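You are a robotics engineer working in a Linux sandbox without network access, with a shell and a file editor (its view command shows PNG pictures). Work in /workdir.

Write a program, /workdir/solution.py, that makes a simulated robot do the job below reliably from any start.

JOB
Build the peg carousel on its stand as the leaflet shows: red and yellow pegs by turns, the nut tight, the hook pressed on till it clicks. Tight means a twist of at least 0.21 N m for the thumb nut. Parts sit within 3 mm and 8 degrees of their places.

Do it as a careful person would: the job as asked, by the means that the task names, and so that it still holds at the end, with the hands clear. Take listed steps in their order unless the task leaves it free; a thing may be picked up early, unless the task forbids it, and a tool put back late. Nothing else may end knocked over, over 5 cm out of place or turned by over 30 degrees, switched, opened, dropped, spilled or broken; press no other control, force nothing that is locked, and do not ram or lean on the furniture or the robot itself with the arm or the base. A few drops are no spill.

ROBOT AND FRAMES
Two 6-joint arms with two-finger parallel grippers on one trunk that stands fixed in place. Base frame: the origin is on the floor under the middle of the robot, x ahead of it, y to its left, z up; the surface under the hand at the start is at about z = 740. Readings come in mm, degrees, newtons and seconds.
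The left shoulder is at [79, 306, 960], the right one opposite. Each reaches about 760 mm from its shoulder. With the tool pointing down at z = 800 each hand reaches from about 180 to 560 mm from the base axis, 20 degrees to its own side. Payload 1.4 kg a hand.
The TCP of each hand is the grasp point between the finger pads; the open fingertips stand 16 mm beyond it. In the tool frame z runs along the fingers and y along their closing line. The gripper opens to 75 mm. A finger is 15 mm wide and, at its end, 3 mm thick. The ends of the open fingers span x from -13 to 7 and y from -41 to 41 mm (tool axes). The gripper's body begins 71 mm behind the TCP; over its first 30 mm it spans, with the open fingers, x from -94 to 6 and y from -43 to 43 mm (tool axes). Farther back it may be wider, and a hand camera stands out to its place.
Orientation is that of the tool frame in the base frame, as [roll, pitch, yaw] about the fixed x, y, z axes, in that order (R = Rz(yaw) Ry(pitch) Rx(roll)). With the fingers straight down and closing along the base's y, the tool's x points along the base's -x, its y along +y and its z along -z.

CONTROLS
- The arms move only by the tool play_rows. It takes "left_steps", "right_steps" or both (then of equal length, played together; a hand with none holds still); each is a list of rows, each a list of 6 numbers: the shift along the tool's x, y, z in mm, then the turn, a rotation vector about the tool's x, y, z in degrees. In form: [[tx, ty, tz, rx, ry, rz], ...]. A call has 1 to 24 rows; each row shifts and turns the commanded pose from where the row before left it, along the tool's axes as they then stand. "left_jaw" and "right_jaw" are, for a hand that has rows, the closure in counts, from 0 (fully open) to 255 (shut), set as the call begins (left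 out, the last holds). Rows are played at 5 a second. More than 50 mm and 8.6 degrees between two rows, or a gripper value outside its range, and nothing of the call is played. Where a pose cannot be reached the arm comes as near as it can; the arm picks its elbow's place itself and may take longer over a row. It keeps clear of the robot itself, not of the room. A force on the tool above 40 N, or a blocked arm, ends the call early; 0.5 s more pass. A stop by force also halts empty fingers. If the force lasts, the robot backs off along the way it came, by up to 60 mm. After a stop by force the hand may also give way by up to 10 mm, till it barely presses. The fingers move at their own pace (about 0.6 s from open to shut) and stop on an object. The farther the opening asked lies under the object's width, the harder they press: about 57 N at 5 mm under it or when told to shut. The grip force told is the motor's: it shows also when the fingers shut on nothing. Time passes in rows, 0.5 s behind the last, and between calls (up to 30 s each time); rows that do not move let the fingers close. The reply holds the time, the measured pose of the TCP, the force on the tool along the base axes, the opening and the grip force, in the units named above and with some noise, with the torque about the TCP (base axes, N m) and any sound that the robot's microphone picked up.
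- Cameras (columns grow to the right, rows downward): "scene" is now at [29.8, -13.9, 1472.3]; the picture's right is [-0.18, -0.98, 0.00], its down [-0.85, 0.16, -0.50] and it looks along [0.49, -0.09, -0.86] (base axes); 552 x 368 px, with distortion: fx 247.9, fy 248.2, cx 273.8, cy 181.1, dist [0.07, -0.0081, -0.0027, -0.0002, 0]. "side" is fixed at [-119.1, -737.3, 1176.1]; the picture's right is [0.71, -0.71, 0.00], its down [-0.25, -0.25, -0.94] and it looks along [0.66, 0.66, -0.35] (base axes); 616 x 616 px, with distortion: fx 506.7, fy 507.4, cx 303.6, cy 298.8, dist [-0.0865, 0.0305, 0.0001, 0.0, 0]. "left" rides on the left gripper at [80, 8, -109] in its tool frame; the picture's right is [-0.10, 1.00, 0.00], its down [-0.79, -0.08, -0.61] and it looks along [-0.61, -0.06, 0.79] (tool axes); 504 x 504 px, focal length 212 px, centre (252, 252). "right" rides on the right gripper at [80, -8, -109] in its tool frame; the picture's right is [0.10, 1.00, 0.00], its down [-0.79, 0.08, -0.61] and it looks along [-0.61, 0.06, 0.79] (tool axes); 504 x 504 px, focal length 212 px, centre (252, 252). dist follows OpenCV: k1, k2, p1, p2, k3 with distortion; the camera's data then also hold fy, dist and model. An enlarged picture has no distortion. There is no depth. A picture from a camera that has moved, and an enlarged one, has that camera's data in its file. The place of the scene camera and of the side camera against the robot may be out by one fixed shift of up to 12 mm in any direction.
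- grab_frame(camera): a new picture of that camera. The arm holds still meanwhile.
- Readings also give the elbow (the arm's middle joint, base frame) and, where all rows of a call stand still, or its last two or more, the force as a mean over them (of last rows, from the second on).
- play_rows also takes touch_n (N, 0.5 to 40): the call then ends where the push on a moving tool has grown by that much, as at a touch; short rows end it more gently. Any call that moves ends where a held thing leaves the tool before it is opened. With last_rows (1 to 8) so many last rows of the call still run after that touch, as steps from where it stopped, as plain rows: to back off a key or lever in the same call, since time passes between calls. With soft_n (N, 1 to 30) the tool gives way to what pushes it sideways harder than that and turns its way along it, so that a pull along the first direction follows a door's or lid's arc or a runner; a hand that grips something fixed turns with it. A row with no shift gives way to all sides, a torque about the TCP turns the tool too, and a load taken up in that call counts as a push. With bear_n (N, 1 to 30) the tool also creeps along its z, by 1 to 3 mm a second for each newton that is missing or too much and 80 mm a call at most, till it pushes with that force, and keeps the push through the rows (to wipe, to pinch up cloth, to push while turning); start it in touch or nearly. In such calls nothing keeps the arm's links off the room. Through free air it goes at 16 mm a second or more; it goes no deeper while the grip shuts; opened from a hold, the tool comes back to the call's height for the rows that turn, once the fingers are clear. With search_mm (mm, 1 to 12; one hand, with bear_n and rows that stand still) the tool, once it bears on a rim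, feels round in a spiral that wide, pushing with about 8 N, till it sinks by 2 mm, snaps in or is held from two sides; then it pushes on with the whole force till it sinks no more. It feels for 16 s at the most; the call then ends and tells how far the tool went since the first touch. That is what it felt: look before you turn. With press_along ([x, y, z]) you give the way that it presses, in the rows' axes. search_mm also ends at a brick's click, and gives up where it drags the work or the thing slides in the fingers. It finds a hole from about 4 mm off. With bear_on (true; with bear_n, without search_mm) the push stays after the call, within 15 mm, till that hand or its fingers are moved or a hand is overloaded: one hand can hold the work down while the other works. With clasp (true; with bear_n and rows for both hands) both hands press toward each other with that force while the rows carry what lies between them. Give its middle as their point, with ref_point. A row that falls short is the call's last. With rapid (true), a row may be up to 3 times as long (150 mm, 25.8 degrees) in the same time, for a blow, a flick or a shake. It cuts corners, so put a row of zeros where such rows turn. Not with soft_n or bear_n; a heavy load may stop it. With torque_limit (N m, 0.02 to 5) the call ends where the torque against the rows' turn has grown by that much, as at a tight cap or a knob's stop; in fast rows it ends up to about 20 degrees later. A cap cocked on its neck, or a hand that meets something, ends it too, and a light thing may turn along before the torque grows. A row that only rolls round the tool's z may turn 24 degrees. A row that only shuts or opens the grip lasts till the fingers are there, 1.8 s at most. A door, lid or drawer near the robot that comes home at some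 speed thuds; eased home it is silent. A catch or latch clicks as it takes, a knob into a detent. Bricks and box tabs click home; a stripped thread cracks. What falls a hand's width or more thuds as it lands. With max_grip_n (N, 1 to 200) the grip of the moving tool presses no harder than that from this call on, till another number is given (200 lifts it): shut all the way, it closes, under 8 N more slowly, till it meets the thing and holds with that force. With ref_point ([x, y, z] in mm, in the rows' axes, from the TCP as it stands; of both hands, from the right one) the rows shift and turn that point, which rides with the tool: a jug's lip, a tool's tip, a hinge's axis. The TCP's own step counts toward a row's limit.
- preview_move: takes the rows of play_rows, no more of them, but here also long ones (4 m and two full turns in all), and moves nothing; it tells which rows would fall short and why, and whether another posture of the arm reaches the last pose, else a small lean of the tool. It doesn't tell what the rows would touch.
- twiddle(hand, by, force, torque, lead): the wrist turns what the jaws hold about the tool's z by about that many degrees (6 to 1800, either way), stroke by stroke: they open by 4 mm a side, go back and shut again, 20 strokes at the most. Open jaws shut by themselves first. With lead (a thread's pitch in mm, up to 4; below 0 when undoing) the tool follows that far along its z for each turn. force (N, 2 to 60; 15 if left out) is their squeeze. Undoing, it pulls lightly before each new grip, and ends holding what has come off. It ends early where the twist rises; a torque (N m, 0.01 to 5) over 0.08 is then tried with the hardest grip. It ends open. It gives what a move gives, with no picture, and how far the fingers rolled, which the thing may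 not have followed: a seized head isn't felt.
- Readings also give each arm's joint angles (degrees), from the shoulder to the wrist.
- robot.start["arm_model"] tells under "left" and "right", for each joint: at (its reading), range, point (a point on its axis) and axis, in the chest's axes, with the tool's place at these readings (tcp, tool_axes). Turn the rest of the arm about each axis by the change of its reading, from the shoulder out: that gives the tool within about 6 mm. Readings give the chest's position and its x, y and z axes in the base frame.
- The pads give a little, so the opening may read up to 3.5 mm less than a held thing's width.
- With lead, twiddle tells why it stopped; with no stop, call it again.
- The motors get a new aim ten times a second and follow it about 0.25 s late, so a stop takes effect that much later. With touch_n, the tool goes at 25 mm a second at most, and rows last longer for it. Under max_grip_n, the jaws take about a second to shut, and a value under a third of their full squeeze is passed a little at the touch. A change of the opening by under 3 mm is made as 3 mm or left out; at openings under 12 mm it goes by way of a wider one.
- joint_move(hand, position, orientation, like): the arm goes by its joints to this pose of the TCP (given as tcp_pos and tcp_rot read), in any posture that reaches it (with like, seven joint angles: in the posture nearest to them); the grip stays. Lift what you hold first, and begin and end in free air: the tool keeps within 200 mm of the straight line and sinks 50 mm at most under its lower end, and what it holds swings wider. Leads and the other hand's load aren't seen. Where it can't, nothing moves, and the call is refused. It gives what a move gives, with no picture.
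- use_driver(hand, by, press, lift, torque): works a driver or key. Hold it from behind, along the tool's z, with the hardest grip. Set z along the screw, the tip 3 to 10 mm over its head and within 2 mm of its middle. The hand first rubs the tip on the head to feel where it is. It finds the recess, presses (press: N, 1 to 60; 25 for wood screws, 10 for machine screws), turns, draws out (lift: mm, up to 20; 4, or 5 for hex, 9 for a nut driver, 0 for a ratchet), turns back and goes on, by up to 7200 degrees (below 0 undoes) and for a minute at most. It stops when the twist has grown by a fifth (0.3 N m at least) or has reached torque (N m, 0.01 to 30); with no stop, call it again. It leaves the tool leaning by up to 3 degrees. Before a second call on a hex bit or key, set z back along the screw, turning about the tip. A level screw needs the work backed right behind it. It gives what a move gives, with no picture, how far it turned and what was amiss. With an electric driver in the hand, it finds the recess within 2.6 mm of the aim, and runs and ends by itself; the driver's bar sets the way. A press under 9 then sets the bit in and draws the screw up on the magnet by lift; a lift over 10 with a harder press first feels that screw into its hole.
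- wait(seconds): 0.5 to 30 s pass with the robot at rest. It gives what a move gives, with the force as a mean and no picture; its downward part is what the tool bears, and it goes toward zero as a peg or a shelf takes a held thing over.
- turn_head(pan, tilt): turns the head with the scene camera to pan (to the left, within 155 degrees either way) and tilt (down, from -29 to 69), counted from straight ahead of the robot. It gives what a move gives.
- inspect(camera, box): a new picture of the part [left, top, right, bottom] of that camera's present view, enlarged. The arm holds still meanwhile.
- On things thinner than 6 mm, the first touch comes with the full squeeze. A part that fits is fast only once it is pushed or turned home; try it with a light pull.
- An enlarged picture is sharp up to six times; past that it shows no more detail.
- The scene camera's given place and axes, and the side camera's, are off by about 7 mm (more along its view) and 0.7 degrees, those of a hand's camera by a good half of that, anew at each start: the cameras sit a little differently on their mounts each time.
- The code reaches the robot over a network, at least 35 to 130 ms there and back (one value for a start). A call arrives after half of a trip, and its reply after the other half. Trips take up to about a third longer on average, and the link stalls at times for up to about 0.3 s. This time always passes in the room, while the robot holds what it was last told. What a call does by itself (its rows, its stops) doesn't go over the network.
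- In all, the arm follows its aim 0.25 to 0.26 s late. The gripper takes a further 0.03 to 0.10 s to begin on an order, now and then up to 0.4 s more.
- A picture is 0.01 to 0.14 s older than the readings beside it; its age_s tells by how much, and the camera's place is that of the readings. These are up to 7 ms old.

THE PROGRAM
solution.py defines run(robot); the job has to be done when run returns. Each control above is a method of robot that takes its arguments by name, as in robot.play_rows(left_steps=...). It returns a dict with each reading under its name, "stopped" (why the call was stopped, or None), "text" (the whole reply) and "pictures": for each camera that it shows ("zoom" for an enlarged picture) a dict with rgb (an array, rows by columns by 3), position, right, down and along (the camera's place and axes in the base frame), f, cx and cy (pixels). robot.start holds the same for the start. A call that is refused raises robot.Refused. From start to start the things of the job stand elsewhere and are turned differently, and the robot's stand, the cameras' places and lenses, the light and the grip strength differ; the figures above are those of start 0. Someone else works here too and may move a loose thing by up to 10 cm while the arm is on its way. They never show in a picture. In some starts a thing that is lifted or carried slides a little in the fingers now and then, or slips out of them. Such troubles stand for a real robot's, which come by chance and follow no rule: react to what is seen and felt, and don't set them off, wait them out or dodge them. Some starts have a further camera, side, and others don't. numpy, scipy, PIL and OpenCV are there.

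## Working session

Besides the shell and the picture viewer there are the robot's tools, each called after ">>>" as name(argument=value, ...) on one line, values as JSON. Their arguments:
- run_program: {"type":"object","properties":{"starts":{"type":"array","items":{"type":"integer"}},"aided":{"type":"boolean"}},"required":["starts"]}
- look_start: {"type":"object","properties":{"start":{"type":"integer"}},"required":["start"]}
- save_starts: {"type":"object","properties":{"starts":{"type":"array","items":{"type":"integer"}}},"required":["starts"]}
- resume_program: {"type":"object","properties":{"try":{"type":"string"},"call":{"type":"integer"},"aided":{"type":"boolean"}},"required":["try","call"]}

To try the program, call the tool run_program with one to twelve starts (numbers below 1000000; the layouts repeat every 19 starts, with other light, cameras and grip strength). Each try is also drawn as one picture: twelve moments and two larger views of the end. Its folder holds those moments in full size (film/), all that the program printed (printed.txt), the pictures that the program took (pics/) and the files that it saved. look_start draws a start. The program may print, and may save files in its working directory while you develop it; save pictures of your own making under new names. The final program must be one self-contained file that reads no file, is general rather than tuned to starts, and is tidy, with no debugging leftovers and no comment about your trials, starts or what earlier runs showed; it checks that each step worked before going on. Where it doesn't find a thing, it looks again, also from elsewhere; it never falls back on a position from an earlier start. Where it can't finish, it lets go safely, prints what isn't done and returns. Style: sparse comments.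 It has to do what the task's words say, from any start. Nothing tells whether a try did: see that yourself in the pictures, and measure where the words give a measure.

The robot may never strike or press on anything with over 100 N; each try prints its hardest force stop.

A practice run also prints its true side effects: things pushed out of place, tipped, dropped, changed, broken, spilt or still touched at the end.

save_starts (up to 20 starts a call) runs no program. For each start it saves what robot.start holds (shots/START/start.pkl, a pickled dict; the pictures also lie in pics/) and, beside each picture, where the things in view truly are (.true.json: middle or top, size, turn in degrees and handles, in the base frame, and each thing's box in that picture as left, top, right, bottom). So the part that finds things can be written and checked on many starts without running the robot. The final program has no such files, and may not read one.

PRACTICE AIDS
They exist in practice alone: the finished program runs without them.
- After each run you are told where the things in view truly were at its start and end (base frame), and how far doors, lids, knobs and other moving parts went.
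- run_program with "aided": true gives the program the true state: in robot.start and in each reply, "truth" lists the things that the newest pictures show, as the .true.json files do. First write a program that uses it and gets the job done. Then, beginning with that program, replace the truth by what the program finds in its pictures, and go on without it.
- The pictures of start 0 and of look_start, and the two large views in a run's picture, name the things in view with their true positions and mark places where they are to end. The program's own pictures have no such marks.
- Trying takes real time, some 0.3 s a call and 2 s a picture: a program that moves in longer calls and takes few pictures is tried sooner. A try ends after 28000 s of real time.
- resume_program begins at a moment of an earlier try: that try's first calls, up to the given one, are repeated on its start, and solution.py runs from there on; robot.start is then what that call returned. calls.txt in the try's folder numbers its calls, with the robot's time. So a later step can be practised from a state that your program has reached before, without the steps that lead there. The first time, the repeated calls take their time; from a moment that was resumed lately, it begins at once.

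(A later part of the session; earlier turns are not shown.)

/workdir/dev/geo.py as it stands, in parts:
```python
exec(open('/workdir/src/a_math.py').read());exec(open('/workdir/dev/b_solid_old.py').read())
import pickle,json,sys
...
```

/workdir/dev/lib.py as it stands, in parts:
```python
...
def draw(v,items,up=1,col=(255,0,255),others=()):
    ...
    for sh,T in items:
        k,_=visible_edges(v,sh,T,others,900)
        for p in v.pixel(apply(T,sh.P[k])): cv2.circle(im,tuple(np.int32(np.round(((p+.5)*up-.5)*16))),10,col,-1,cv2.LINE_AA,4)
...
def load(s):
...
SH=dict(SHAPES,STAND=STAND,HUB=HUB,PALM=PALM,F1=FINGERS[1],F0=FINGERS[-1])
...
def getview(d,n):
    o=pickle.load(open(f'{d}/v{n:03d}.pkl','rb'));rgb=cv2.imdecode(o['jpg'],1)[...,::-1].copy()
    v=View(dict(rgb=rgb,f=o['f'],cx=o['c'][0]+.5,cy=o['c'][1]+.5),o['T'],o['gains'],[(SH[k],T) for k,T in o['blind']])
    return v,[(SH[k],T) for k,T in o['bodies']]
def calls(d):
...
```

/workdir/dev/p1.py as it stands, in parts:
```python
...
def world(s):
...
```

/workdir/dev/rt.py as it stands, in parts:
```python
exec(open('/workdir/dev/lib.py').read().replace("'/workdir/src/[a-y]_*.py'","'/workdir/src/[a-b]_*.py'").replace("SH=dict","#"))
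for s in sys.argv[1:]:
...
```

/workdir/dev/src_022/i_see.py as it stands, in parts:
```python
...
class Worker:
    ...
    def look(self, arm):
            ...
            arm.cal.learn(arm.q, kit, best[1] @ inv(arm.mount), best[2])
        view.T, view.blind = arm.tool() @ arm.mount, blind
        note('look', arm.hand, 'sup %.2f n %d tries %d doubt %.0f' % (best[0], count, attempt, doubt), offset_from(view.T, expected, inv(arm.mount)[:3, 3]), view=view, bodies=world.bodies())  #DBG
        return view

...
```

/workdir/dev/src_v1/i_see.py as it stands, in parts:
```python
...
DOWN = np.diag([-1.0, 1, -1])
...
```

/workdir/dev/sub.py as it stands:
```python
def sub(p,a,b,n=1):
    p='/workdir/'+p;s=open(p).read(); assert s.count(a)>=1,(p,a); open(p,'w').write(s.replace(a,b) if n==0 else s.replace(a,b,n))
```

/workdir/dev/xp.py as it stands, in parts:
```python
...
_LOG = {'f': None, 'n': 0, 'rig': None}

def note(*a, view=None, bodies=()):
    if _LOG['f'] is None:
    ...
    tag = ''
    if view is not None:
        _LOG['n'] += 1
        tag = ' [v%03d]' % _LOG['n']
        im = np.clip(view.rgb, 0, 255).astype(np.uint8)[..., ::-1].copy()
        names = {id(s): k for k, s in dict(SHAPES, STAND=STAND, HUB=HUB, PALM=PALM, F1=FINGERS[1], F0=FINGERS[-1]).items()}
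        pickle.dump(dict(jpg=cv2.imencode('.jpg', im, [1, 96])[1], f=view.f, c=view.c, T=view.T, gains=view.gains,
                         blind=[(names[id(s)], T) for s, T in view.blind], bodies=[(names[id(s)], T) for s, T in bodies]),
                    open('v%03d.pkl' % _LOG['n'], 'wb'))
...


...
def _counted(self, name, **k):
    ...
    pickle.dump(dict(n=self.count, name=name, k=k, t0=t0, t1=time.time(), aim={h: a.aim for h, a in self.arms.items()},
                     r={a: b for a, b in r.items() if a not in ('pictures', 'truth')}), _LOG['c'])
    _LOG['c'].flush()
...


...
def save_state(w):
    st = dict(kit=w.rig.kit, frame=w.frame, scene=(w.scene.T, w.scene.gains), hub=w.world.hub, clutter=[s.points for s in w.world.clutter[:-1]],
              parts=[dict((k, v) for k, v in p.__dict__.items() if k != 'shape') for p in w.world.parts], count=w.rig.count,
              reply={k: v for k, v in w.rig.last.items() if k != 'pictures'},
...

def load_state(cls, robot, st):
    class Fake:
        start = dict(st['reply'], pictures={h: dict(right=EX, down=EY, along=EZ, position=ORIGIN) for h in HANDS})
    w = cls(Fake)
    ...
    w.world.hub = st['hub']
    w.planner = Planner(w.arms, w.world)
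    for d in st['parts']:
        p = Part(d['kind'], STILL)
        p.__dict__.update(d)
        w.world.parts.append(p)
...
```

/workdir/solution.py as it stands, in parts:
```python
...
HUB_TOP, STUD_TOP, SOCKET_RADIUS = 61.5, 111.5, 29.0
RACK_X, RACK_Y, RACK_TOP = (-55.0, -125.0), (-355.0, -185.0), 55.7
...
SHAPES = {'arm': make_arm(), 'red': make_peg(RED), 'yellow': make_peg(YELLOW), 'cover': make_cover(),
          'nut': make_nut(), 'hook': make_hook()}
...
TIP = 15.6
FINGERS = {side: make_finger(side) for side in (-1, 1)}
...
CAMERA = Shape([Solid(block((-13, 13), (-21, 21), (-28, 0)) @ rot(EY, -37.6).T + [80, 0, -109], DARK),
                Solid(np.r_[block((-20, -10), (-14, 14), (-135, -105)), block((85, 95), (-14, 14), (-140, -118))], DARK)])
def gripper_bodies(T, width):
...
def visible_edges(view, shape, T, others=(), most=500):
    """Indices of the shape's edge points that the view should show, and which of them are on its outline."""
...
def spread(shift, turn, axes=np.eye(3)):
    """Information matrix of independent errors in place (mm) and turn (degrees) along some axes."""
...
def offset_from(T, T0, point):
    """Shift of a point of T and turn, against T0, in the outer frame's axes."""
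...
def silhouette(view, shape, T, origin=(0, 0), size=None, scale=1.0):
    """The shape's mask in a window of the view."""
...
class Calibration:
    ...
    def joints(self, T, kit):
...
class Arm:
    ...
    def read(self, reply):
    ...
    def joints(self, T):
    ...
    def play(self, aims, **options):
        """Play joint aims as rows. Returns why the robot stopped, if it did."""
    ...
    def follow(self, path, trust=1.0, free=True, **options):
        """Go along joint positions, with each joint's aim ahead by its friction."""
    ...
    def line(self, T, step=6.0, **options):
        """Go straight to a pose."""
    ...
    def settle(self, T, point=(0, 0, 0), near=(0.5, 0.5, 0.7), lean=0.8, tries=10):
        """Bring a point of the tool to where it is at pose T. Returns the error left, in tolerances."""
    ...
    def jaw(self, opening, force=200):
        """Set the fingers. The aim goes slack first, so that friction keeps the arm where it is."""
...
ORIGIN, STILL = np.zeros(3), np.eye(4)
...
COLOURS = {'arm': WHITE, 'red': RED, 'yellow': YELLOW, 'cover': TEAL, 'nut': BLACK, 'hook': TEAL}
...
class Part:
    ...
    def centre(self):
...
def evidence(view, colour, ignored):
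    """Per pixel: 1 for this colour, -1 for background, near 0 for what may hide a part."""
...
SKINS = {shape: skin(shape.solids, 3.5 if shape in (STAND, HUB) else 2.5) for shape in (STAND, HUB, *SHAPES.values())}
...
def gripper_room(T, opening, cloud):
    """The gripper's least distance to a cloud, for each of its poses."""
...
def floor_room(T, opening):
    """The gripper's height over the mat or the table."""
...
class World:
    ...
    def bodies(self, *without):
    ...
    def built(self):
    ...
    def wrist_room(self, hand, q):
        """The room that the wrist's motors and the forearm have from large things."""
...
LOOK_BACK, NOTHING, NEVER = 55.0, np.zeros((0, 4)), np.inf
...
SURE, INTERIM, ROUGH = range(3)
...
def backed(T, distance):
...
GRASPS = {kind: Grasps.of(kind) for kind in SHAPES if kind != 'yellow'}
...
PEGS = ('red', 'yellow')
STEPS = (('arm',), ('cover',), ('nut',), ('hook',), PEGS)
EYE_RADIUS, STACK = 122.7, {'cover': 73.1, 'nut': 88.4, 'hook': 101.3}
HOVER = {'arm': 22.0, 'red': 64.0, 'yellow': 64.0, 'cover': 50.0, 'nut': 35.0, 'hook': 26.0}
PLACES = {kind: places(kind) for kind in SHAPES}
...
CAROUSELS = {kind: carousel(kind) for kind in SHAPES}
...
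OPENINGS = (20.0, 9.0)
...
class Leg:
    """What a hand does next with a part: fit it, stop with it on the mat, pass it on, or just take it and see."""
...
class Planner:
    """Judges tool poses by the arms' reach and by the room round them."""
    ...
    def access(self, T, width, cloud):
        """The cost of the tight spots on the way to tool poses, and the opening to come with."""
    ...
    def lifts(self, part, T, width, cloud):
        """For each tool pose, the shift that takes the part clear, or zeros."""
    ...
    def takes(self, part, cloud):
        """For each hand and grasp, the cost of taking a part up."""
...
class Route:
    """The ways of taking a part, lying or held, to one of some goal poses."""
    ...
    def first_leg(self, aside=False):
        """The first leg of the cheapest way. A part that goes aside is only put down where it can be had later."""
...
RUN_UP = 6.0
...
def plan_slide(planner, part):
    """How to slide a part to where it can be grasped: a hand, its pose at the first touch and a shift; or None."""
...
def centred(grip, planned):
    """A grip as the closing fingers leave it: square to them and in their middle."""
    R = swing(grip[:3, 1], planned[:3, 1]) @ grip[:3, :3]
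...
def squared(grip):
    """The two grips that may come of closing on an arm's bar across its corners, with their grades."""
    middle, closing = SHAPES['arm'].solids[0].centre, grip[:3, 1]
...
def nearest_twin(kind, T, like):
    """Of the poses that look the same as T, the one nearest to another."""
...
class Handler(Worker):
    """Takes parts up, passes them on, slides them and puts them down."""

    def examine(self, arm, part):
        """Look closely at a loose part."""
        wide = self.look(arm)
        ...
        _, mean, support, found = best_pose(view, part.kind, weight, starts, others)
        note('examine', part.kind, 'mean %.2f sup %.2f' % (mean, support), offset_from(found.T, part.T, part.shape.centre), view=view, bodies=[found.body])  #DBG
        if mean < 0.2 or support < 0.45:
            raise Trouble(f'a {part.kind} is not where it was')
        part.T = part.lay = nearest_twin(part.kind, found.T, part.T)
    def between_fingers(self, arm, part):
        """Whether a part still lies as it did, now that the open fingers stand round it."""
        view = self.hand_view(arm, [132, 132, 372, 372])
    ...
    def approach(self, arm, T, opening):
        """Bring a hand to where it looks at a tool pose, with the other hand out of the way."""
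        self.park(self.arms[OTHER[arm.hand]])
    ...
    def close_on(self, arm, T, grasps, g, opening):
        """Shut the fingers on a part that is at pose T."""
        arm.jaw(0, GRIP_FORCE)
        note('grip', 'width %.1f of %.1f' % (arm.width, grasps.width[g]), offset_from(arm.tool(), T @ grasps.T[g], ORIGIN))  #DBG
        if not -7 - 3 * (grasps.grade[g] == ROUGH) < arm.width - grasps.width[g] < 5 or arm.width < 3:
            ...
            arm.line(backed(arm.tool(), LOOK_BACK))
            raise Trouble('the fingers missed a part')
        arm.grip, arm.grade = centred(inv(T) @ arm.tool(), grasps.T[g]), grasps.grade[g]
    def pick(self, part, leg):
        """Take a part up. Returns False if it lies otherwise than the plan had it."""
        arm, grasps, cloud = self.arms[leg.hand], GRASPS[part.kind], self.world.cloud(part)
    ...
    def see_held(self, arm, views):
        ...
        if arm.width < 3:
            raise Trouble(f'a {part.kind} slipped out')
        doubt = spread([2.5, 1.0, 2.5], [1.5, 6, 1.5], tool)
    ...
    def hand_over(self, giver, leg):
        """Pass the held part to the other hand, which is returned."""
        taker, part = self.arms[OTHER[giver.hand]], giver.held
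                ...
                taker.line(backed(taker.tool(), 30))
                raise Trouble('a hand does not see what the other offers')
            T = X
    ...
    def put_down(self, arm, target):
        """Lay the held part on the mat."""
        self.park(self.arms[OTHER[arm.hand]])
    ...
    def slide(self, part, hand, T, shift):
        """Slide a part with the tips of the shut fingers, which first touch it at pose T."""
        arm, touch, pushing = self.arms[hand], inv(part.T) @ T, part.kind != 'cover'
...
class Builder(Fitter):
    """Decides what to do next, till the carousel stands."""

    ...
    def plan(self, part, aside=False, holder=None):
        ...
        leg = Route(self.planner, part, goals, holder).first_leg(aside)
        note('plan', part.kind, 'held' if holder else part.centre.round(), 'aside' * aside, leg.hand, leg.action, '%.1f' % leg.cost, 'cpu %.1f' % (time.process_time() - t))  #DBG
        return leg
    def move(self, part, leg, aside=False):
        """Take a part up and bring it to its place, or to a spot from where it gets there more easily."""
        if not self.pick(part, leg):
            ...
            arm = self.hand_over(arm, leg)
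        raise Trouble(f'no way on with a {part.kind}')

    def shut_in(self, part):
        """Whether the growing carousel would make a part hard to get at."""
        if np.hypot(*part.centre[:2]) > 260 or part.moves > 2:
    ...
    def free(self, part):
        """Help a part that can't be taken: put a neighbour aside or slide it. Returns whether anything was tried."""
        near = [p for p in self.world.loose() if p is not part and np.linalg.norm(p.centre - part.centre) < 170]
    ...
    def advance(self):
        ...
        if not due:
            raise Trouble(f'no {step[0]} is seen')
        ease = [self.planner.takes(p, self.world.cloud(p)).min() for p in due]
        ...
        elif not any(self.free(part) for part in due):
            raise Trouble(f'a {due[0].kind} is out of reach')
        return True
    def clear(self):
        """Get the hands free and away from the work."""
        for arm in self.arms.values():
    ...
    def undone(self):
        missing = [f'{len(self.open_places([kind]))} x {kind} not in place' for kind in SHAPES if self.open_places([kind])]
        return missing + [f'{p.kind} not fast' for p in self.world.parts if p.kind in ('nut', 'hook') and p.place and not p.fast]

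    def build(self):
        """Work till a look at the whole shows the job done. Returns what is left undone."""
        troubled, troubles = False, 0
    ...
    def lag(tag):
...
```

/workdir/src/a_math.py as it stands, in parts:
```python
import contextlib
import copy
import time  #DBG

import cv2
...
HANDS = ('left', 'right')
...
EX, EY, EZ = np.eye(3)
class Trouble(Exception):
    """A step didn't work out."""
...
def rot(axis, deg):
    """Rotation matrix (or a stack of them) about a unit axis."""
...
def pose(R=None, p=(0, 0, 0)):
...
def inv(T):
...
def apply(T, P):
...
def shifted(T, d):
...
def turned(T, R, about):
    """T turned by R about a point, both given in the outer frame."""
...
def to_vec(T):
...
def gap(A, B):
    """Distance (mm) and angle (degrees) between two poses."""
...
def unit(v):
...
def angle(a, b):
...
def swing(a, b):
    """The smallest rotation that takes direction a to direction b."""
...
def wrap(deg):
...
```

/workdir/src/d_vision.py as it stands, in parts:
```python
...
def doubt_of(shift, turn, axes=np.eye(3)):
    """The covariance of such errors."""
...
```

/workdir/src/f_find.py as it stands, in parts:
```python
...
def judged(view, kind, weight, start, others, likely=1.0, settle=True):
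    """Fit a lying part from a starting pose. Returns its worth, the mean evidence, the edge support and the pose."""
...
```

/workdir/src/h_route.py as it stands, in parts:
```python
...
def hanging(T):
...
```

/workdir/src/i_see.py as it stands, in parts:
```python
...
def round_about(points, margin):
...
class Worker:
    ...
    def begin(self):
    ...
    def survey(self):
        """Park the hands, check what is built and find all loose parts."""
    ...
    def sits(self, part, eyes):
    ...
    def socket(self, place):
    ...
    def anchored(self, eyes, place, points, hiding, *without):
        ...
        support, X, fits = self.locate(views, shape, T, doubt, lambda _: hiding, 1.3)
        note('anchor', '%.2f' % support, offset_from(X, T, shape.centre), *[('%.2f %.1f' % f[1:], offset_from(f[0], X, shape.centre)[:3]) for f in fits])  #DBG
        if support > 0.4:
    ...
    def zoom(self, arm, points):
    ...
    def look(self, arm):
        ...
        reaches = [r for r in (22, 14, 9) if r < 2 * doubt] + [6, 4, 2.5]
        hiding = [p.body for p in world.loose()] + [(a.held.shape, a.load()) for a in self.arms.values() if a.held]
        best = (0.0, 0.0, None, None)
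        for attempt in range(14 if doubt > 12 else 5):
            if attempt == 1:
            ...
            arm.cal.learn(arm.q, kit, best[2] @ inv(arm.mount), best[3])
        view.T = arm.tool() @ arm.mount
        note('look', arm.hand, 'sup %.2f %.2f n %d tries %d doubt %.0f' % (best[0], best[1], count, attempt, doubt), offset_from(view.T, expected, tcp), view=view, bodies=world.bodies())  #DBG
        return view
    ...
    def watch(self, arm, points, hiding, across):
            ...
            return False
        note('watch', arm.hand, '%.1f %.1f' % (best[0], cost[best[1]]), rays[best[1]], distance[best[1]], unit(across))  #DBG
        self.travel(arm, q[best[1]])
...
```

```bash
cd /workdir; cat > /tmp/e3.py <<'E'
exec(open('/workdir/dev/sub.py').read())
I,J,K,L='src/i_see.py','src/j_skill.py','src/k_fasten.py','src/l_job.py'
sub(I,"""        hiding = [p.body for p in world.loose()] + [(a.held.shape, a.load()) for a in self.arms.values() if a.held]
        best = (0.0, 0.0, None, None)
""","""        other, blind, best = self.other(arm), view.blind, (0.0, 0.0, None, None)
        hiding = [p.body for p in world.loose()] + ([(other.held.shape, other.load())] if other.held else [])
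        view.blind = blind + ([(arm.held.shape, inv(arm.grip @ arm.mount))] if arm.held else [])
""")
sub(I,"        view.T = arm.tool() @ arm.mount\n        note('look'","        view.T, view.blind = arm.tool() @ arm.mount, blind\n        note('look'")
E
python3 /tmp/e3.py
cat > src/j_skill.py <<'E'


# ---------------------------------------------------------------- taking parts up and putting them down

GRIP_FORCE, DRAG_FORCE = 40, 4.0


def centred(grip, planned):
    """A grip as the closing fingers leave it: square to them and in their middle."""
    R = swing(grip[:3, 1], planned[:3, 1]) @ grip[:3, :3]
    return pose(R, grip[:3, 3] + planned[:3, 1] * (planned[:3, 1] @ (planned[:3, 3] - grip[:3, 3])))


def squared(grip):
    """The two grips that may come of closing on an arm's bar across its corners, with their grades."""
    middle, closing = SHAPES['arm'].solids[0].centre, grip[:3, 1]
    return [(turned(grip, swing(closing, axis * np.sign(axis @ closing)), middle), grade)
            for axis, grade in ((EY, SURE), (EZ, INTERIM))]


class Handler(Worker):
    """Takes parts up, passes them on, slides them and puts them down."""

    @contextlib.contextmanager
    def trying(self, arm, T):
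        """Plans shun a tool pose at which a step ends in trouble."""
        try:
            yield
        except Trouble:
            self.planner.failed[arm.hand].append(T)
            raise

    def examine(self, arm, part):
        """Look closely at a loose part."""
        self.look(arm)
        view = self.zoom(arm, round_about(apply(part.T, part.shape.corners), 14))
        others, colour = self.world.bodies(part), COLOURS[part.kind]
        alike = [(shape, T) for shape, T in others if (shape.colour == colour).any()]
        ignored = sum(silhouette(view, *body) for body in alike + [(shape, view.T @ T) for shape, T in view.blind]) > 0
        weight, shaded = evidence(view, colour, ignored), view.shaded(colour)
        fits = [judged(shaded, part.kind, weight, part.T, others, 1.0 - 0.05 * n, n == 0) for n in range(2)]
        fits += [judged(shaded, part.kind, weight, T, others, 0.9) for T in part.rivals]
        if max(fits, key=lambda fit: fit[0])[2] < 0.78:
            sight = unit(part.centre - self.scene.T[:3, 3])
            fits += [judged(shaded, part.kind, weight, shifted(part.T, way * far), others, 0.85)
                     for way in (sight, *part.T[:3, :3].T) if way is sight or abs(way[2]) < 0.7 for far in (-18, -8, 8, 18)]
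        _, mean, support, T = max(fits, key=lambda fit: fit[0])
        note('examine', part.kind, 'mean %.2f sup %.2f' % (mean, support), np.argmax([f[0] for f in fits]), offset_from(T, part.T, part.shape.centre), view=view, bodies=[(part.shape, T)])  #DBG
        if mean < 0.2 or support < 0.48:
            raise Trouble(f'a {part.kind} is not where it was')
        part.T = part.lay = nearest_twin(part.kind, T, part.T)
        part.rivals = []

    def between_fingers(self, arm, part):
        """Whether a part still lies as it did, now that the open fingers stand round it."""
        view = self.hand_view(arm, [132, 132, 372, 372]).shaded(COLOURS[part.kind])
        others = self.world.bodies(part)
        shown, whole = (visible_edges(view, part.shape, part.T, hiding, 9999)[1].sum() for hiding in (others, ()))
        return shown < max(0.5 * whole, 12) or self.refit(part, [view], spread(1.5, 2))

    def approach(self, arm, T, opening):
        """Bring a hand to where it looks at a tool pose, with the other hand out of the way."""
        self.park(self.other(arm))
        if abs(arm.width - opening) > 5:
            arm.jaw(opening)
        self.travel(arm, arm.joints(backed(T, LOOK_BACK))[0])

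    def close_on(self, arm, T, grasps, g, opening):
        """Shut the fingers on a part that is at pose T."""
        arm.jaw(0, GRIP_FORCE)
        note('grip', 'width %.1f of %.1f' % (arm.width, grasps.width[g]), offset_from(arm.tool(), T @ grasps.T[g], ORIGIN))  #DBG
        if not -4.5 - 3 * (grasps.grade[g] == ROUGH) < arm.width - grasps.width[g] < 4 or arm.width < 3:
            arm.jaw(opening)
            arm.line(backed(arm.tool(), LOOK_BACK))
            raise Trouble('the fingers missed a part')
        arm.grip, arm.grade = centred(inv(T) @ arm.tool(), grasps.T[g]), grasps.grade[g]

    def pick(self, part, leg):
        """Take a part up. Returns False if it lies otherwise than the plan had it."""
        arm, grasps, cloud = self.arms[leg.hand], GRASPS[part.kind], self.world.cloud(part)
        grasp, width = grasps.T[leg.g], grasps.width[[leg.g]]
        planned = part.T @ grasp
        with self.trying(arm, planned):
            self.approach(arm, planned, min(width[0] + 34, 75))
            self.examine(arm, part)
            T = part.T @ grasp
            T = shifted(T, EZ * np.clip(0.8 - floor_room(T[None], width + OPENINGS[0])[0], 0, 2.0))
            far, turn = gap(planned, T)
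            (cost,), (opening,) = self.planner.access(T[None], width, cloud)
            lift, = self.planner.lifts(part, T[None], width, cloud)
            if far > 8 or turn > 12 or cost == NEVER or not lift.any() or arm.joints(T)[1] < 0:
                note('replan', '%.1f %.1f' % (far, turn), cost, lift)  #DBG
                self.planner.failed[arm.hand].append(planned)
                return False
            arm.jaw(opening)
            arm.line(backed(T, 30), step=8)
            arm.line(T, step=5)
            off = arm.settle(T, near=(1.0, 1.0, 0.8), lean=1.2, tries=6)
            note('at', '%.1f' % off, offset_from(arm.tool(), T, ORIGIN), arm.force)  #DBG
            if off > 3.2 or not self.between_fingers(arm, part):
                arm.line(backed(arm.tool(), LOOK_BACK), step=8)
                raise Trouble(f'the fingers do not get round a {part.kind}')
            self.close_on(arm, part.T, grasps, leg.g, opening)
            arm.held, part.T = part, None
            part.moves += 1
            arm.line(shifted(arm.tool(), lift), step=5)
            self.see_held(arm, [self.zoom(arm, round_about(apply(arm.load(), part.shape.corners), 10))])
        return True

    def see_held(self, arm, views):
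        """Find how the part sits in the fingers. Returns whether it was seen."""
        part, tool = arm.held, arm.tool()
        if arm.width < 3:
            raise Trouble(f'a {part.kind} slipped out')
        doubt = doubt_of([2.5, 1.2, 2.5], [1.5, 5, 1.5], tool)
        if part.kind == 'hook':
            spin = np.r_[ORIGIN, 8 * arm.load()[:3, 2]]
            doubt += np.outer(spin, spin)
        grips = squared(arm.grip) if arm.grade == ROUGH else [(arm.grip, arm.grade)]
        fits = [(*self.locate(views, part.shape, tool @ inv(grip), doubt, lambda _: self.world.bodies()), grade) for grip, grade in grips]
        support, T, seen, grade = max(fits, key=lambda fit: fit[0])
        note('held', part.kind, ['%.2f' % f[0] for f in fits], to_vec(inv(tool) @ T @ arm.grip), *['%.2f %.1f' % f[1:] for f in seen], views=views, bodies=[(part.shape, T)])  #DBG
        if support > 0.4:
            arm.grip, arm.grade = inv(T) @ tool, grade
        return support > 0.4

    def hand_over(self, giver, leg):
        """Pass the held part to the other hand, which is returned."""
        taker, part = self.other(giver), giver.held
        grasps, g = GRASPS[part.kind], leg.detail
        opening = grasps.width[g] + 14
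        self.park(taker)
        with self.trying(taker, leg.target @ grasps.T[g]):
            self.travel(giver, giver.joints(leg.target @ giver.grip)[0])
            self.see_held(giver, [self.look(giver)])
            T = giver.load()
            taker.jaw(opening + 20)
            self.travel(taker, taker.joints(backed(T @ grasps.T[g], LOOK_BACK))[0])
            self.look(taker)
            for back, doubt in ((22, doubt_of(3.5, 3)), (0, doubt_of(2, 2))):
                near = self.zoom(taker, round_about(apply(T, part.shape.corners), 10))
                near.others = []
                support, X, _ = self.locate([near], part.shape, T, doubt, lambda X: gripper_bodies(X @ giver.grip, giver.width))
                note('offer', '%.2f' % support, offset_from(X, T, part.shape.centre), view=near, bodies=[(part.shape, X)] + gripper_bodies(X @ giver.grip, giver.width))  #DBG
                if support < 0.45 or giver.width < 3:
                    taker.line(backed(taker.tool(), 30))
                    raise Trouble('a hand does not see what the other offers')
                T = X
                taker.jaw(opening)
                taker.line(backed(T @ grasps.T[g], back), step=5)
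            taker.settle(T @ grasps.T[g], near=(1.2, 1.2, 1.2), lean=1.5, tries=5)
            self.close_on(taker, T, grasps, g, opening)
        giver.jaw(giver.width + 12)
        giver.held, taker.held = None, part
        giver.line(backed(giver.tool(), LOOK_BACK), step=7)
        self.park(giver)
        self.see_held(taker, [self.zoom(taker, round_about(apply(taker.load(), part.shape.corners), 10))])
        return taker

    def release(self, arm, T, place=None):
        part = arm.held
        arm.jaw(arm.width + 9)
        part.T, part.lay, part.place, arm.held = T, T, place, None
        arm.line(backed(arm.tool(), LOOK_BACK - 10), step=7)

    def put_down(self, arm, target):
        """Lay the held part on the mat."""
        self.park(self.other(arm))
        with self.trying(arm, target @ arm.grip):
            self.travel(arm, arm.joints(shifted(target, EZ * 25) @ arm.grip)[0])
            self.see_held(arm, [self.look(arm)])
            T = shifted(target, EZ * 0.5) @ arm.grip
            arm.line(shifted(T, EZ * max(-floor_room(T[None], arm.width + 9)[0], 0)), step=4)
            self.release(arm, target)

    def slide(self, part, hand, T, shift):
        """Slide a part with the tips of the shut fingers, which first touch it at pose T."""
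        arm, touch, pushing = self.arms[hand], inv(part.T) @ T, part.kind != 'cover'
        run_up = -RUN_UP * unit(shift) if pushing else 3 * EZ
        self.planner.failed[hand].append(T)
        self.approach(arm, shifted(T, run_up), 40)
        self.examine(arm, part)
        moved = apply(part.T @ touch, TIP * EZ) - apply(T, TIP * EZ)
        if np.linalg.norm(moved) > (3 if pushing else 7):
            return
        # Between fixed things the fingers keep to their planned line.
        T = shifted(T, (moved @ unit(shift)) * unit(shift) if pushing else moved)
        arm.jaw(0, 10)
        arm.line(backed(shifted(T, run_up), 12), step=7)
        arm.line(shifted(T, run_up), step=4)
        arm.settle(shifted(T, run_up), TIP * EZ, near=(1.2, 1.2, 0.8), lean=1.5, tries=4)
        along = np.r_[np.zeros(3), np.linspace(0, 1, int(np.linalg.norm(shift) / 4) + 2)]
        path = arm.joints(shifted(np.array([T] * len(along)), along[:, None] * shift))[0]
        arm.follow([q + arm.lead(q, TIP * EZ, 0 if pushing else DRAG_FORCE * min(n / 3, 1)) for n, q in enumerate(path)],
                   free=False, touch_n=15)
        note('slid', offset_from(arm.tool(), shifted(T, shift), TIP * EZ), arm.force)  #DBG
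        arm.line(shifted(arm.tool(), -3 * unit(shift) if pushing else 6 * EZ), step=3)
        arm.line(backed(arm.tool(), LOOK_BACK), step=7)
        part.T = part.lay = shifted(part.T, shift)
        self.survey()
E
cat > src/k_fasten.py <<'E'


# ---------------------------------------------------------------- fitting parts

# The point of a part that goes in first, how far it goes in, and how well it has to be aimed.
MATE = {'arm': (0, 0, -10.4), 'red': (0, 0, -50), 'yellow': (0, 0, -50), 'cover': (0, 0, 0), 'nut': (0, 0, 0), 'hook': (0, 0, 0)}
ENTRY = {'arm': 10.4, 'red': 50.2, 'yellow': 50.2, **{kind: STUD_TOP - z for kind, z in STACK.items()}}
SLACK = {'arm': 0.35, 'red': 0.7, 'yellow': 0.7, 'cover': 0.45, 'nut': 0.45, 'hook': 0.4}
# How high over its place a part stays till it is screwed or pressed home.
PROUD = {'nut': 8.7, 'hook': 3.0}
PITCH, TWIST, WRIST_FRICTION = 1.5, 0.29, 0.08


def nut_grip(tilt):
    """A grip that keeps the fingertips above the nut's underside."""
    R = rot(EY, tilt) @ DOWN
    return pose(R, [0, 0, 2.2 + 6 * abs(R[2, 0])] - R @ [1, 0, TIP])


class Fitter(Handler):
    """Fits parts to the carousel, screws the nut down and presses the hook home."""

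    def seat(self, place, seat):
        """Where a pose on the ideal carousel lies on the real one. A seat with no place is one in the rack."""
        base = self.socket(place)
        return (base.T @ inv(PLACES['arm'][base.place][0]) if base else self.world.hub if place else STILL) @ seat

    def sight(self, eyes, place, seat):
        """Look at the part in the last of some hands and at its place. Returns the tool's pose for the part to sit there."""
        arm = eyes[-1]
        part = arm.held
        mouth = apply(self.seat(place, seat), MATE[part.kind]) + EZ * ENTRY[part.kind]
        views = self.anchored(eyes, place, np.r_[apply(arm.load(), part.shape.corners), round_about(mouth, 12)], [(part.shape, arm.load())])
        self.see_held(arm, views)
        return self.seat(place, seat) @ arm.grip

    def hover(self, arm, place, seat):
        """Bring the held part over its place, and the other hand to watch. Returns the hands that see it."""
        part, other, T = arm.held, self.other(arm), self.seat(place, seat)
        self.park(other)
        self.travel(arm, arm.joints(shifted(T, EZ * HOVER[part.kind]) @ arm.grip)[0])
        self.look(arm)
        mouth = apply(T, MATE[part.kind]) + EZ * ENTRY[part.kind]
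        points = np.r_[apply(arm.load(), SKINS[part.shape][::30]), round_about(mouth + 8 * EZ, 5)]
        watched = self.watch(other, points, self.world.bodies(), mouth - (arm.tool() @ arm.mount)[:3, 3])
        return [other, arm][not watched:]

    def lower(self, eyes, place, seat, target, drop):
        """Try the held part in its place, and lower it to the end if it goes in. Returns how high it stays."""
        arm = eyes[-1]
        kind = arm.held.kind

        def height(T):
            return offset_from(arm.tool(), T, apply(inv(arm.grip), MATE[kind]))[2]

        above = shifted(target, EZ * (ENTRY[kind] + 2.5))
        arm.line(above, step=4)
        left = arm.settle(above, apply(inv(arm.grip), MATE[kind]), near=(SLACK[kind], SLACK[kind], 1.0), lean=0.7)
        e0 = offset_from(arm.tool(), above, apply(inv(arm.grip), MATE[kind]))  #DBG
        arm.line(shifted(target, EZ * (ENTRY[kind] - 7.5)), step=1.7, free=False)
        e1 = offset_from(arm.tool(), target, apply(inv(arm.grip), MATE[kind]))  #DBG
        target = self.sight(eyes, place, seat)
        note('enter', place, 'left %.1f' % left, e0, e1, offset_from(arm.tool(), target, apply(inv(arm.grip), MATE[kind])), arm.force)  #DBG
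        if height(target) < ENTRY[kind] - 2.5:
            arm.line(shifted(target, EZ * (drop if kind in PEGS else -2.0)), step=3, free=False)
            if abs(height(target) - drop) > 2.5:
                target = self.sight(eyes, place, seat)
            note('down', offset_from(arm.tool(), target, apply(inv(arm.grip), MATE[kind])), arm.force)  #DBG
        return height(target)

    def fit(self, arm, place, seat, drop):
        """Put the held part in its place, let go and see that it sits. Returns False if its grip won't do for that."""
        part, planned = arm.held, self.seat(place, seat) @ arm.grip
        with self.trying(arm, planned):
            eyes = self.hover(arm, place, seat)
            for attempt in range(7):
                target = self.sight(eyes, place, seat)
                low = shifted(target, EZ * drop)[None]
                if gripper_room(low, arm.width, self.world.cloud())[0] < -1 or arm.joints(low)[1] < 0 or gap(planned, target)[1] > 25:
                    note('poor grip', gap(planned, target), gripper_room(low, arm.width, self.world.cloud()), arm.joints(low)[1])  #DBG
                    self.planner.failed[arm.hand].append(target)
                    arm.line(shifted(arm.tool(), EZ * 12))
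                    return False
                search = SLACK[part.kind] * min(attempt // 2, 2) * (rot(EZ, 137.5 * attempt) @ EX)
                high = self.lower(eyes, place, seat, shifted(target, search), drop)
                if high < PROUD.get(part.kind, drop) + 4.5:
                    break
                arm.line(shifted(arm.tool(), EZ * (ENTRY[part.kind] + 5 - min(high, ENTRY[part.kind]))), step=2)
            else:
                raise Trouble(f'a {part.kind} does not go in')
            if part.kind == 'hook':
                part.fast = self.press_home(arm)
            self.release(arm, shifted(self.seat(place, seat), EZ * high * (part.kind == 'nut')), place)
            if not self.sits(part, eyes):
                raise Trouble(f'a {part.kind} does not sit')
        return True

    def bear(self, arm, point, forces):
        """Bear down with a point of the tool, with each of some forces in turn."""
        lead = arm.lead(arm.q, point, 1.0)
        arm.play([arm.q + lead * f + np.where(lead > 0, arm.lag[1], arm.lag[0]) * np.minimum(np.abs(lead) * f, 1) for f in forces])

    def press_home(self, arm):
        """Press the held hook down. Returns whether it clicked."""
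        point, heard = inv(arm.grip)[:3, 3], self.rig.clicks
        T0 = arm.tool()  #DBG
        with contextlib.suppress(Trouble):
            for force in range(6, 34, 3):
                self.bear(arm, point, [force - 2, force - 1, force])
                note('press', force, offset_from(arm.tool(), T0, point), arm.force, arm.moment)  #DBG
                if self.rig.clicks > heard:
                    break
            self.bear(arm, point, [force * 0.6, force * 0.3, 0])
        return self.rig.clicks > heard

    def best_stroke(self):
        """The hand and grip that turn the nut farthest in one go, with the first and the last angle."""
        yaws, cloud, best = np.arange(-360.0, 360, 5), self.world.cloud(), (0, None)
        for arm in self.arms.values():
            for tilt in np.arange(-45, 46, 5):
                T = pose(rot(EZ, yaws), apply(self.world.hub, EZ * STACK['nut'])) @ nut_grip(tilt)
                q, margin = arm.joints(T)
                fine = (margin > 5) & (arm.joints(shifted(T, 40 * EZ))[1] > 0) & (self.world.wrist_room(arm.hand, q) > 15)
                if fine.any():
                    fine[fine] = gripper_room(shifted(T[fine], 6 * EZ), 46, cloud) > 3
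                    ends = np.flatnonzero(np.diff(np.r_[0, fine, 0])).reshape(-1, 2)
                    for first, last in ends:
                        worth = min(yaws[last - 1] - yaws[first], 190) - abs(tilt)
                        best = max(best, (worth, (arm, nut_grip(tilt), yaws[last - 1], yaws[first])), key=lambda b: b[0])
        if best[1] is None:
            raise Trouble('no hand can turn the nut')
        return best[1]

    def nut_height(self, arm, nut):
        self.look(arm)
        if not self.refit(nut, [self.zoom(arm, round_about(nut.centre, 20))], spread([1, 1, 3], 1)):
            raise Trouble('the nut is not seen on the stud')
        nut.T = pose(None, nut.T[:3, 3])
        return nut.T[2, 3] - STACK['nut']

    def tighten(self, nut):
        """Run the nut down with a light grip, then twist it tight in small steps."""
        arm, grip, first, last = self.best_stroke()
        note('stroke', arm.hand, to_vec(grip), first, last)  #DBG
        self.park(self.other(arm))

        def at(yaws, sink=0.0):
            return shifted(pose(rot(EZ, yaws), nut.T[:3, 3]) @ grip, np.multiply.outer(-np.asarray(sink), EZ))

        def sweep(a, b):
            return np.linspace(a, b, int(abs(b - a) / 8) + 2)[1:]

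        arm.jaw(46)
        self.travel(arm, arm.joints(at(first, -30))[0])
        self.nut_height(arm, nut)
        arm.line(at(first), step=5)
        force, before = 40, np.inf
        for stroke in range(60):
            gap_left = self.nut_height(arm, nut)
            firm = gap_left < 0.8 or (gap_left < 1.6 and before - gap_left < 0.15)
            before = gap_left
            if arm.settle(at(first), near=(1.0, 1.0, 0.7), lean=1.0) > 2.5:
                raise Trouble('the fingers do not get round the nut')
            e0 = offset_from(arm.tool(), at(first), ORIGIN)  #DBG
            arm.jaw(0, force if firm else 10)
            note('regrip', 'gap %.2f' % gap_left, firm, e0, offset_from(arm.tool(), at(first), ORIGIN), arm.width, arm.squeeze)  #DBG
            if firm:
                twist, end = self.twist(arm, at, first, last)
                if twist >= TWIST:
                    arm.jaw(46)
                    arm.line(shifted(arm.tool(), 30 * EZ), step=6)
                    nut.fast = True
                    return
                force = min(force + 10, 80) if twist > 0.12 else force
            else:
                end = max(last, first - max(gap_left - 0.2, 0.5) / PITCH * 360)
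                yaws = sweep(first, end)
                path = arm.joints(at(yaws, (first - yaws) / 360 * PITCH))[0]
                arm.follow([q + arm.lead(q, ORIGIN, 2.0) for q in path], free=False)
                note('turned', first - end, offset_from(arm.tool(), at(end), ORIGIN), arm.force, arm.moment, arm.width)  #DBG
            arm.jaw(46)
            arm.follow(arm.joints(at(sweep(end, first), -1.0))[0])
        raise Trouble('the nut does not get tight')

    def twist(self, arm, at, yaw, last):
        """Turn the gripped nut step by step. Returns the twist that it stood, beyond the wrist's friction, and the angle."""
        felt, most = [0.0, 0.0], 0.0
        while yaw > last + 3 and most < TWIST and most - max(felt[-4:]) < 0.08:
            yaw = max(yaw - (10 if max(felt[-2:]) < 0.1 and len(felt) > 4 else 3.5), last)
            arm.follow([arm.joints(at(yaw))[0]], free=False)
            felt.append(arm.moment[2] - WRIST_FRICTION)
            most = max(most, np.mean(felt[-3:]))
            note('twist', yaw, '%.2f' % felt[-1], offset_from(arm.tool(), at(yaw), ORIGIN), arm.width)  #DBG
        return most, yaw
E
cat > src/l_job.py <<'E'


# ---------------------------------------------------------------- the job

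class Builder(Fitter):
    """Decides what to do next, till the carousel stands."""

    def open_places(self, kinds):
        filled = [p.place for p in self.world.parts]
        return [place for kind in kinds for place in PLACES[kind] if place not in filled]

    def seats(self, part):
        """The open seats for a part. The far arms go in first, as the near ones would be in the hand's way."""
        places = self.open_places([part.kind])
        if part.kind == 'arm':
            places = [p for p in places if abs(wrap(p[1])) == min(abs(wrap(a)) for _, a in places)]
        return [(place, T) for place in places for T in PLACES[part.kind][place]]

    def plan(self, part, aside=False, holder=None):
        goals = np.array([self.seat(*seat) for seat in self.seats(part)])
        t = time.process_time()  #DBG
        leg = Route(self.planner, part, goals, holder).first_leg(aside)
        note('plan', part.kind, 'held' if holder else part.centre.round(), 'aside' * aside, leg.hand, leg.action, '%.1f' % leg.cost, 'cpu %.1f' % (time.process_time() - t))  #DBG
        return leg

    def lay(self, arm, target):
        """Put the held part on the mat or hang it in the rack. Returns whether it was let go."""
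        if hanging(target):
            return self.fit(arm, None, target, 0.0)
        self.put_down(arm, target)
        return True

    def move(self, part, leg, aside=False):
        """Take a part up and bring it to its place, or to a spot from where it gets there more easily."""
        if not self.pick(part, leg):
            return
        arm = self.arms[leg.hand]
        for _ in range(5):
            leg = self.plan(part, aside, arm)
            if leg.cost == NEVER or leg.action == 'take':
                break
            if leg.action == 'pass':
                arm = self.hand_over(arm, leg)
            elif self.lay(arm, leg.target) if leg.action == 'stop' else self.fit(arm, *self.seats(part)[leg.target], leg.detail):
                return
        raise Trouble(f'no way on with a {part.kind}')

    def perched(self, part):
        """Whether a peg hangs by a corner of its head on the outside of the rack, from where it may fall."""
        x, y, z = part.centre
        return part.kind in PEGS and 35 < z < 42 and 8 < min(abs(x - slot) for slot in RACK_X) < 27 and RACK_Y[0] - 12 < y < RACK_Y[1] + 12

    def shut_in(self, part):
        """Whether the growing carousel would make a part hard to get at."""
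        if np.hypot(*part.centre[:2]) > 260:
            return False
        cloud = self.world.cloud(part)
        later = self.planner.takes(part, np.r_[cloud, CAROUSELS[part.kind]]).min()
        return later > 3.2 and later > self.planner.takes(part, cloud).min() + 1.0

    def make_room(self):
        """Move a part that is badly off where it is. Returns whether there was one."""
        loose = sorted((p for p in self.world.loose() if p.moves < 3), key=lambda p: p.centre[0])
        for part in itertools.chain(filter(self.perched, loose), filter(self.shut_in, loose)):
            leg = self.plan(part, part.kind != 'arm')
            if leg.cost < NEVER:
                self.move(part, leg, part.kind != 'arm')
                return True
        return False

    def free(self, part):
        """Help a part that can't be taken: put a neighbour aside or slide it. Returns whether anything was tried."""
        near = [p for p in self.world.loose() if p is not part and np.linalg.norm(p.centre - part.centre) < 170]
        near.sort(key=lambda p: np.linalg.norm(p.centre - part.centre))
        for n, other in enumerate(near[:4]):
            if self.planner.takes(part, self.world.cloud(part, *near[:n + 1])).min() < NEVER:
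                leg = self.plan(other, aside=True)
                if leg.cost < NEVER:
                    self.move(other, leg, aside=True)
                    return True
        way = plan_slide(self.planner, part)
        if way:
            self.slide(part, *way)
        return bool(way)

    def step(self):
        """The kinds of part whose turn it is, or None."""
        slack = [p.kind for p in self.world.parts if p.place and p.kind in ('nut', 'hook') and not p.fast]
        return next((step for step in STEPS if self.open_places(step) or step[0] in slack), None)

    def advance(self, step):
        """Do the next thing for a step."""
        if not self.open_places(step):
            part = next(p for p in self.world.parts if p.kind in step and p.place)
            if part.kind == 'nut':
                return self.tighten(part)
            part.place = None
        if step == STEPS[0] and self.make_room():
            return
        due = [p for p in self.world.loose() if p.kind in step and self.open_places([p.kind])]
        if not due:
            raise Trouble(f'no {step[0]} is seen')
        due.sort(key=lambda p: self.planner.takes(p, self.world.cloud(p)).min())
        best = (Leg(), None)
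        for part in due:
            best = min(best, (self.plan(part), part), key=lambda b: b[0].cost)
            if best[0].cost < 3.5:
                break
        if best[1]:
            self.move(best[1], best[0])
        elif not any(self.free(part) for part in due):
            raise Trouble(f'a {due[0].kind} is out of reach')

    def clear(self):
        """Get the hands free and away from the work."""
        for arm in self.arms.values():
            if arm.held and arm.width < 3:
                arm.held = None
            if self.room(arm, arm.q[None])[0] < 10:
                if arm.held:
                    arm.line(shifted(arm.tool(), 25 * EZ), step=4)
                else:
                    arm.jaw(min(arm.width + 9, 75))
                    arm.line(backed(arm.tool(), 40), step=5)
        for arm in self.arms.values():
            if arm.held:
                leg = self.plan(arm.held, True, arm)
                if not self.lay(arm, leg.target if leg.action == 'stop' else arm.held.lay):
                    raise Trouble('a part could not be put down')

    def undone(self):
        if self.world is None:
            return ['nothing is built']
        missing = [f'{len(self.open_places([kind]))} x {kind} not in place' for kind in SHAPES if self.open_places([kind])]
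        return missing + [f'{p.kind} not fast' for p in self.world.parts if p.kind in ('nut', 'hook') and p.place and not p.fast]

    def build(self):
        """Work till a look at the whole shows the job done."""
        troubles, troubled, checked = 0, False, STEPS[0]
        for _ in range(150):
            save_state(self)  #DBG
            try:
                step = self.step()
                if troubled or (step != checked and step in (STEPS[1], PEGS, None)):
                    self.clear()
                    self.survey()
                    troubled, checked = False, self.step()
                elif step:
                    self.advance(step)
                else:
                    return
            except (Trouble, self.rig.robot.Refused) as trouble:
                note('TROUBLE', trouble)  #DBG
                troubled, troubles = True, troubles + 1
                if troubles > 24:
                    raise
E
cat > src/m_run.py <<'E'


def run(robot):
    builder = Builder(robot)
    try:
        builder.begin()
        builder.build()
    except (Trouble, robot.Refused) as trouble:
        print('Giving up:', trouble)
        builder.leave()
    print('Not done: ' + ', '.join(builder.undone()) if builder.undone() else 'The carousel is built.')
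E
cat >> src/l_job.py <<'E'
        raise Trouble('the work does not come to an end')

    def leave(self):
        """Put down what is held and take the hands away, as far as that goes."""
        for _ in range(3 * bool(self.world)):
            with contextlib.suppress(Trouble, self.rig.robot.Refused):
                self.clear()
                for arm in self.arms.values():
                    self.park(arm)
                return
E
python3 - <<'E'
exec(open('/workdir/dev/sub.py').read())
sub('src/a_math.py','import copy\n','import copy\nimport itertools\n')
sub('dev/xp.py',"def note(*a, view=None, bodies=()):","def note(*a, view=None, bodies=(), views=()):")
sub('dev/xp.py',"    if view is not None:\n        _LOG['n'] += 1\n        tag = ","    for view in [view] * (view is not None) + list(views):\n        _LOG['n'] += 1\n        tag += ")
sub('dev/xp.py',"F0=FINGERS[-1]).items()}","F0=FINGERS[-1], CAMERA=CAMERA).items()}")
sub('dev/xp.py',"blind=[(names[id(s)], T) for s, T in view.blind],","blind=[(names[id(s)], T) for s, T in view.blind], others=[(names[id(s)], T) for s, T in view.others],\n                         world=[(names[id(s)], T) for s, T in _LOG['w'].world.bodies()] if _LOG['w'].world else [],")
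sub('dev/xp.py',"if a not in ('pictures', 'truth')})","if a != 'pictures'})")
sub('dev/xp.py',"count=w.rig.count,","count=w.rig.count, failed=w.planner.failed,")
sub('dev/xp.py',"    w.planner = Planner(w.arms, w.world)\n","    w.planner = Planner(w.arms, w.world)\n    w.planner.failed = st['failed']\n    _LOG['w'] = w\n")
sub('dev/xp.py',"pictures={h: dict(right=EX, down=EY, along=EZ, position=ORIGIN) for h in HANDS})","pictures={h: dict(right=EX, down=EY, along=EZ, position=ORIGIN, f=1, cx=1, cy=1, rgb=np.zeros((2, 2, 3))) for h in HANDS + ('scene',)})")
sub('dev/lib.py',"F0=FINGERS[-1])","F0=FINGERS[-1],CAMERA=CAMERA)")
sub('dev/lib.py',"for k,T in o['blind']])\n","for k,T in o['blind']],[(SH[k],T) for k,T in o.get('others',())]);v.world=[(SH[k],T) for k,T in o.get('world',())]\n")
sub('dev/lib.py',"k,_=visible_edges(v,sh,T,others,900)","k,_=visible_edges(v,sh,T,list(others)+[b for b in getattr(v,'world',()) if not (b[0] is sh and np.abs(b[1]-T).max()<12)],900)")
E
cat > dev/full.py <<'E'


def run(robot):
    global LIMIT
    LIMIT = @LIMIT@
    try:
        if 'STATE' in globals():
            w = load_state(Builder, robot, STATE)
        else:
            w = _LOG['w'] = Builder(robot)
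            w.begin()
        w.build()
    except Exception:
        note(traceback.format_exc())
    note('UNDONE', w.undone())
    print('UNDONE', w.undone())
E
cat > dev/mk.sh <<'E'
#!/bin/bash
# [LIMIT=s] mk.sh exp.py [state.pkl]: build solution.py from src + experiment
cd /workdir; cat src/[a-l]_*.py dev/xp.py $1 | sed "s/@LIMIT@/${LIMIT:-6000}/" > solution.py
if [ -n "$2" ]; then python3 -c "
import base64,sys
print('STATE = pickle.loads(__import__(\"base64\").b64decode(%r))' % base64.b64encode(open('$2','rb').read()))" >> solution.py; fi
python3 -m py_compile solution.py
E
LIMIT=600 dev/mk.sh dev/full.py; python3 -m pyflakes solution.py 2>&1 | head; cat dev/p4.py
```

```text
python3.13: No module named pyflakes
# offline: whole-job plans
exec(open('/workdir/dev/p1.py').read().split("if __name__")[0])
class Ar:
    def __init__(s,h): s.hand=h;s.held=None
class Sim(Builder):
    def __init__(s,n): s.world,s.planner=world(n);s.arms={h:Ar(h) for h in HANDS};s.log=[]
    def pick(s,part,leg):
        a=s.arms[leg.hand];G=GRASPS[part.kind];a.grip,a.width,a.grade=G.T[leg.g],G.width[leg.g]-1.5,G.grade[leg.g]
        s.log.append(f' |{part.kind[:3]}{leg.hand[0].upper()}{leg.cost:.1f}'+'?'*int(a.grade==ROUGH))
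        if a.grade==ROUGH: a.grip,a.grade=squared(a.grip)[int(abs(a.grip[2,1])>.707)];a.width=11
        a.held=part;part.T=None;part.moves+=1;return True
    def hand_over(s,a,leg):
        b=s.arms[OTHER[a.hand]];G=GRASPS[a.held.kind];g=leg.detail;b.grip,b.width,b.grade=G.T[g],G.width[g]-1.5,G.grade[g];b.held,a.held=a.held,None;s.log.append('P');return b
    def put_down(s,a,T): p=a.held;p.T=p.lay=T;a.held=None;s.log.append('S')
    def fit(s,a,place,seat,drop): p=a.held;p.T=s.seat(place,seat);p.place=place;a.held=None;s.log.append('F%d'%(place[1]//30) if p.kind in PEGS else 'F')
    def tighten(s,p):
        p.fast=True
    def survey(s): pass
    def slide(s,p,h,T,d): p.T=p.lay=shifted(p.T,d);p.moves+=1;s.log.append(f' |DRAG{p.kind}')
if __name__=='__main__':
  for n in map(int,sys.argv[1:] or range(19)):
    s=Sim(n);t=time.time()
    try:
        for _ in range(34):
            if not s.advance(): break
    except Trouble as e: s.log.append(' TROUBLE %s'%e)
    print(n,'%.0fs'%(time.time()-t),''.join(s.log),flush=True)
```

```bash
cd /workdir; python3 - <<'E'
exec(open('/workdir/dev/sub.py').read())
sub('dev/p4.py',"p.T=s.seat(place,seat);p.place=place;a.held=None;s.log.append('F%d'%(place[1]//30) if p.kind in PEGS else 'F')","p.T=p.lay=s.seat(place,seat);p.place=place;p.fast=p.kind=='hook';a.held=None;s.log.append('F%d'%(place[1]//30) if place else 'H');return True")
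sub('dev/p4.py',"            if not s.advance(): break","            if not s.step(): break\n            s.advance(s.step())")
E
export OMP_NUM_THREADS=1; timeout 500 python3 dev/p4.py 0 2>&1 | tail -12
```

```text
load 4.119722604751587 {'arm': 9804, 'red': 1969, 'cover': 2565, 'nut': 4992, 'hook': 4932, 'yellow': 1969} {'arm': 586, 'red': 464, 'yellow': 464, 'cover': 978, 'nut': 247, 'hook': 739} 5303
0 74s  |yelR1.7S |redR2.0S |nutR4.8S |armR3.3F1 |armL3.9S |armR1.5F11 |armR1.4F9 |armL3.0F3 |armL2.5S |armL0.4F5 |armL5.2?S |armR0.4F7 |covR1.8F0 |nutR1.1F0 |hooR1.1F0 |yelR0.1F7 |redL0.3F5 |yelR1.4F3 |yelR3.3S |yelR1.7F11 |redR1.0F9 |redR3.0S |redL1.5F1
```

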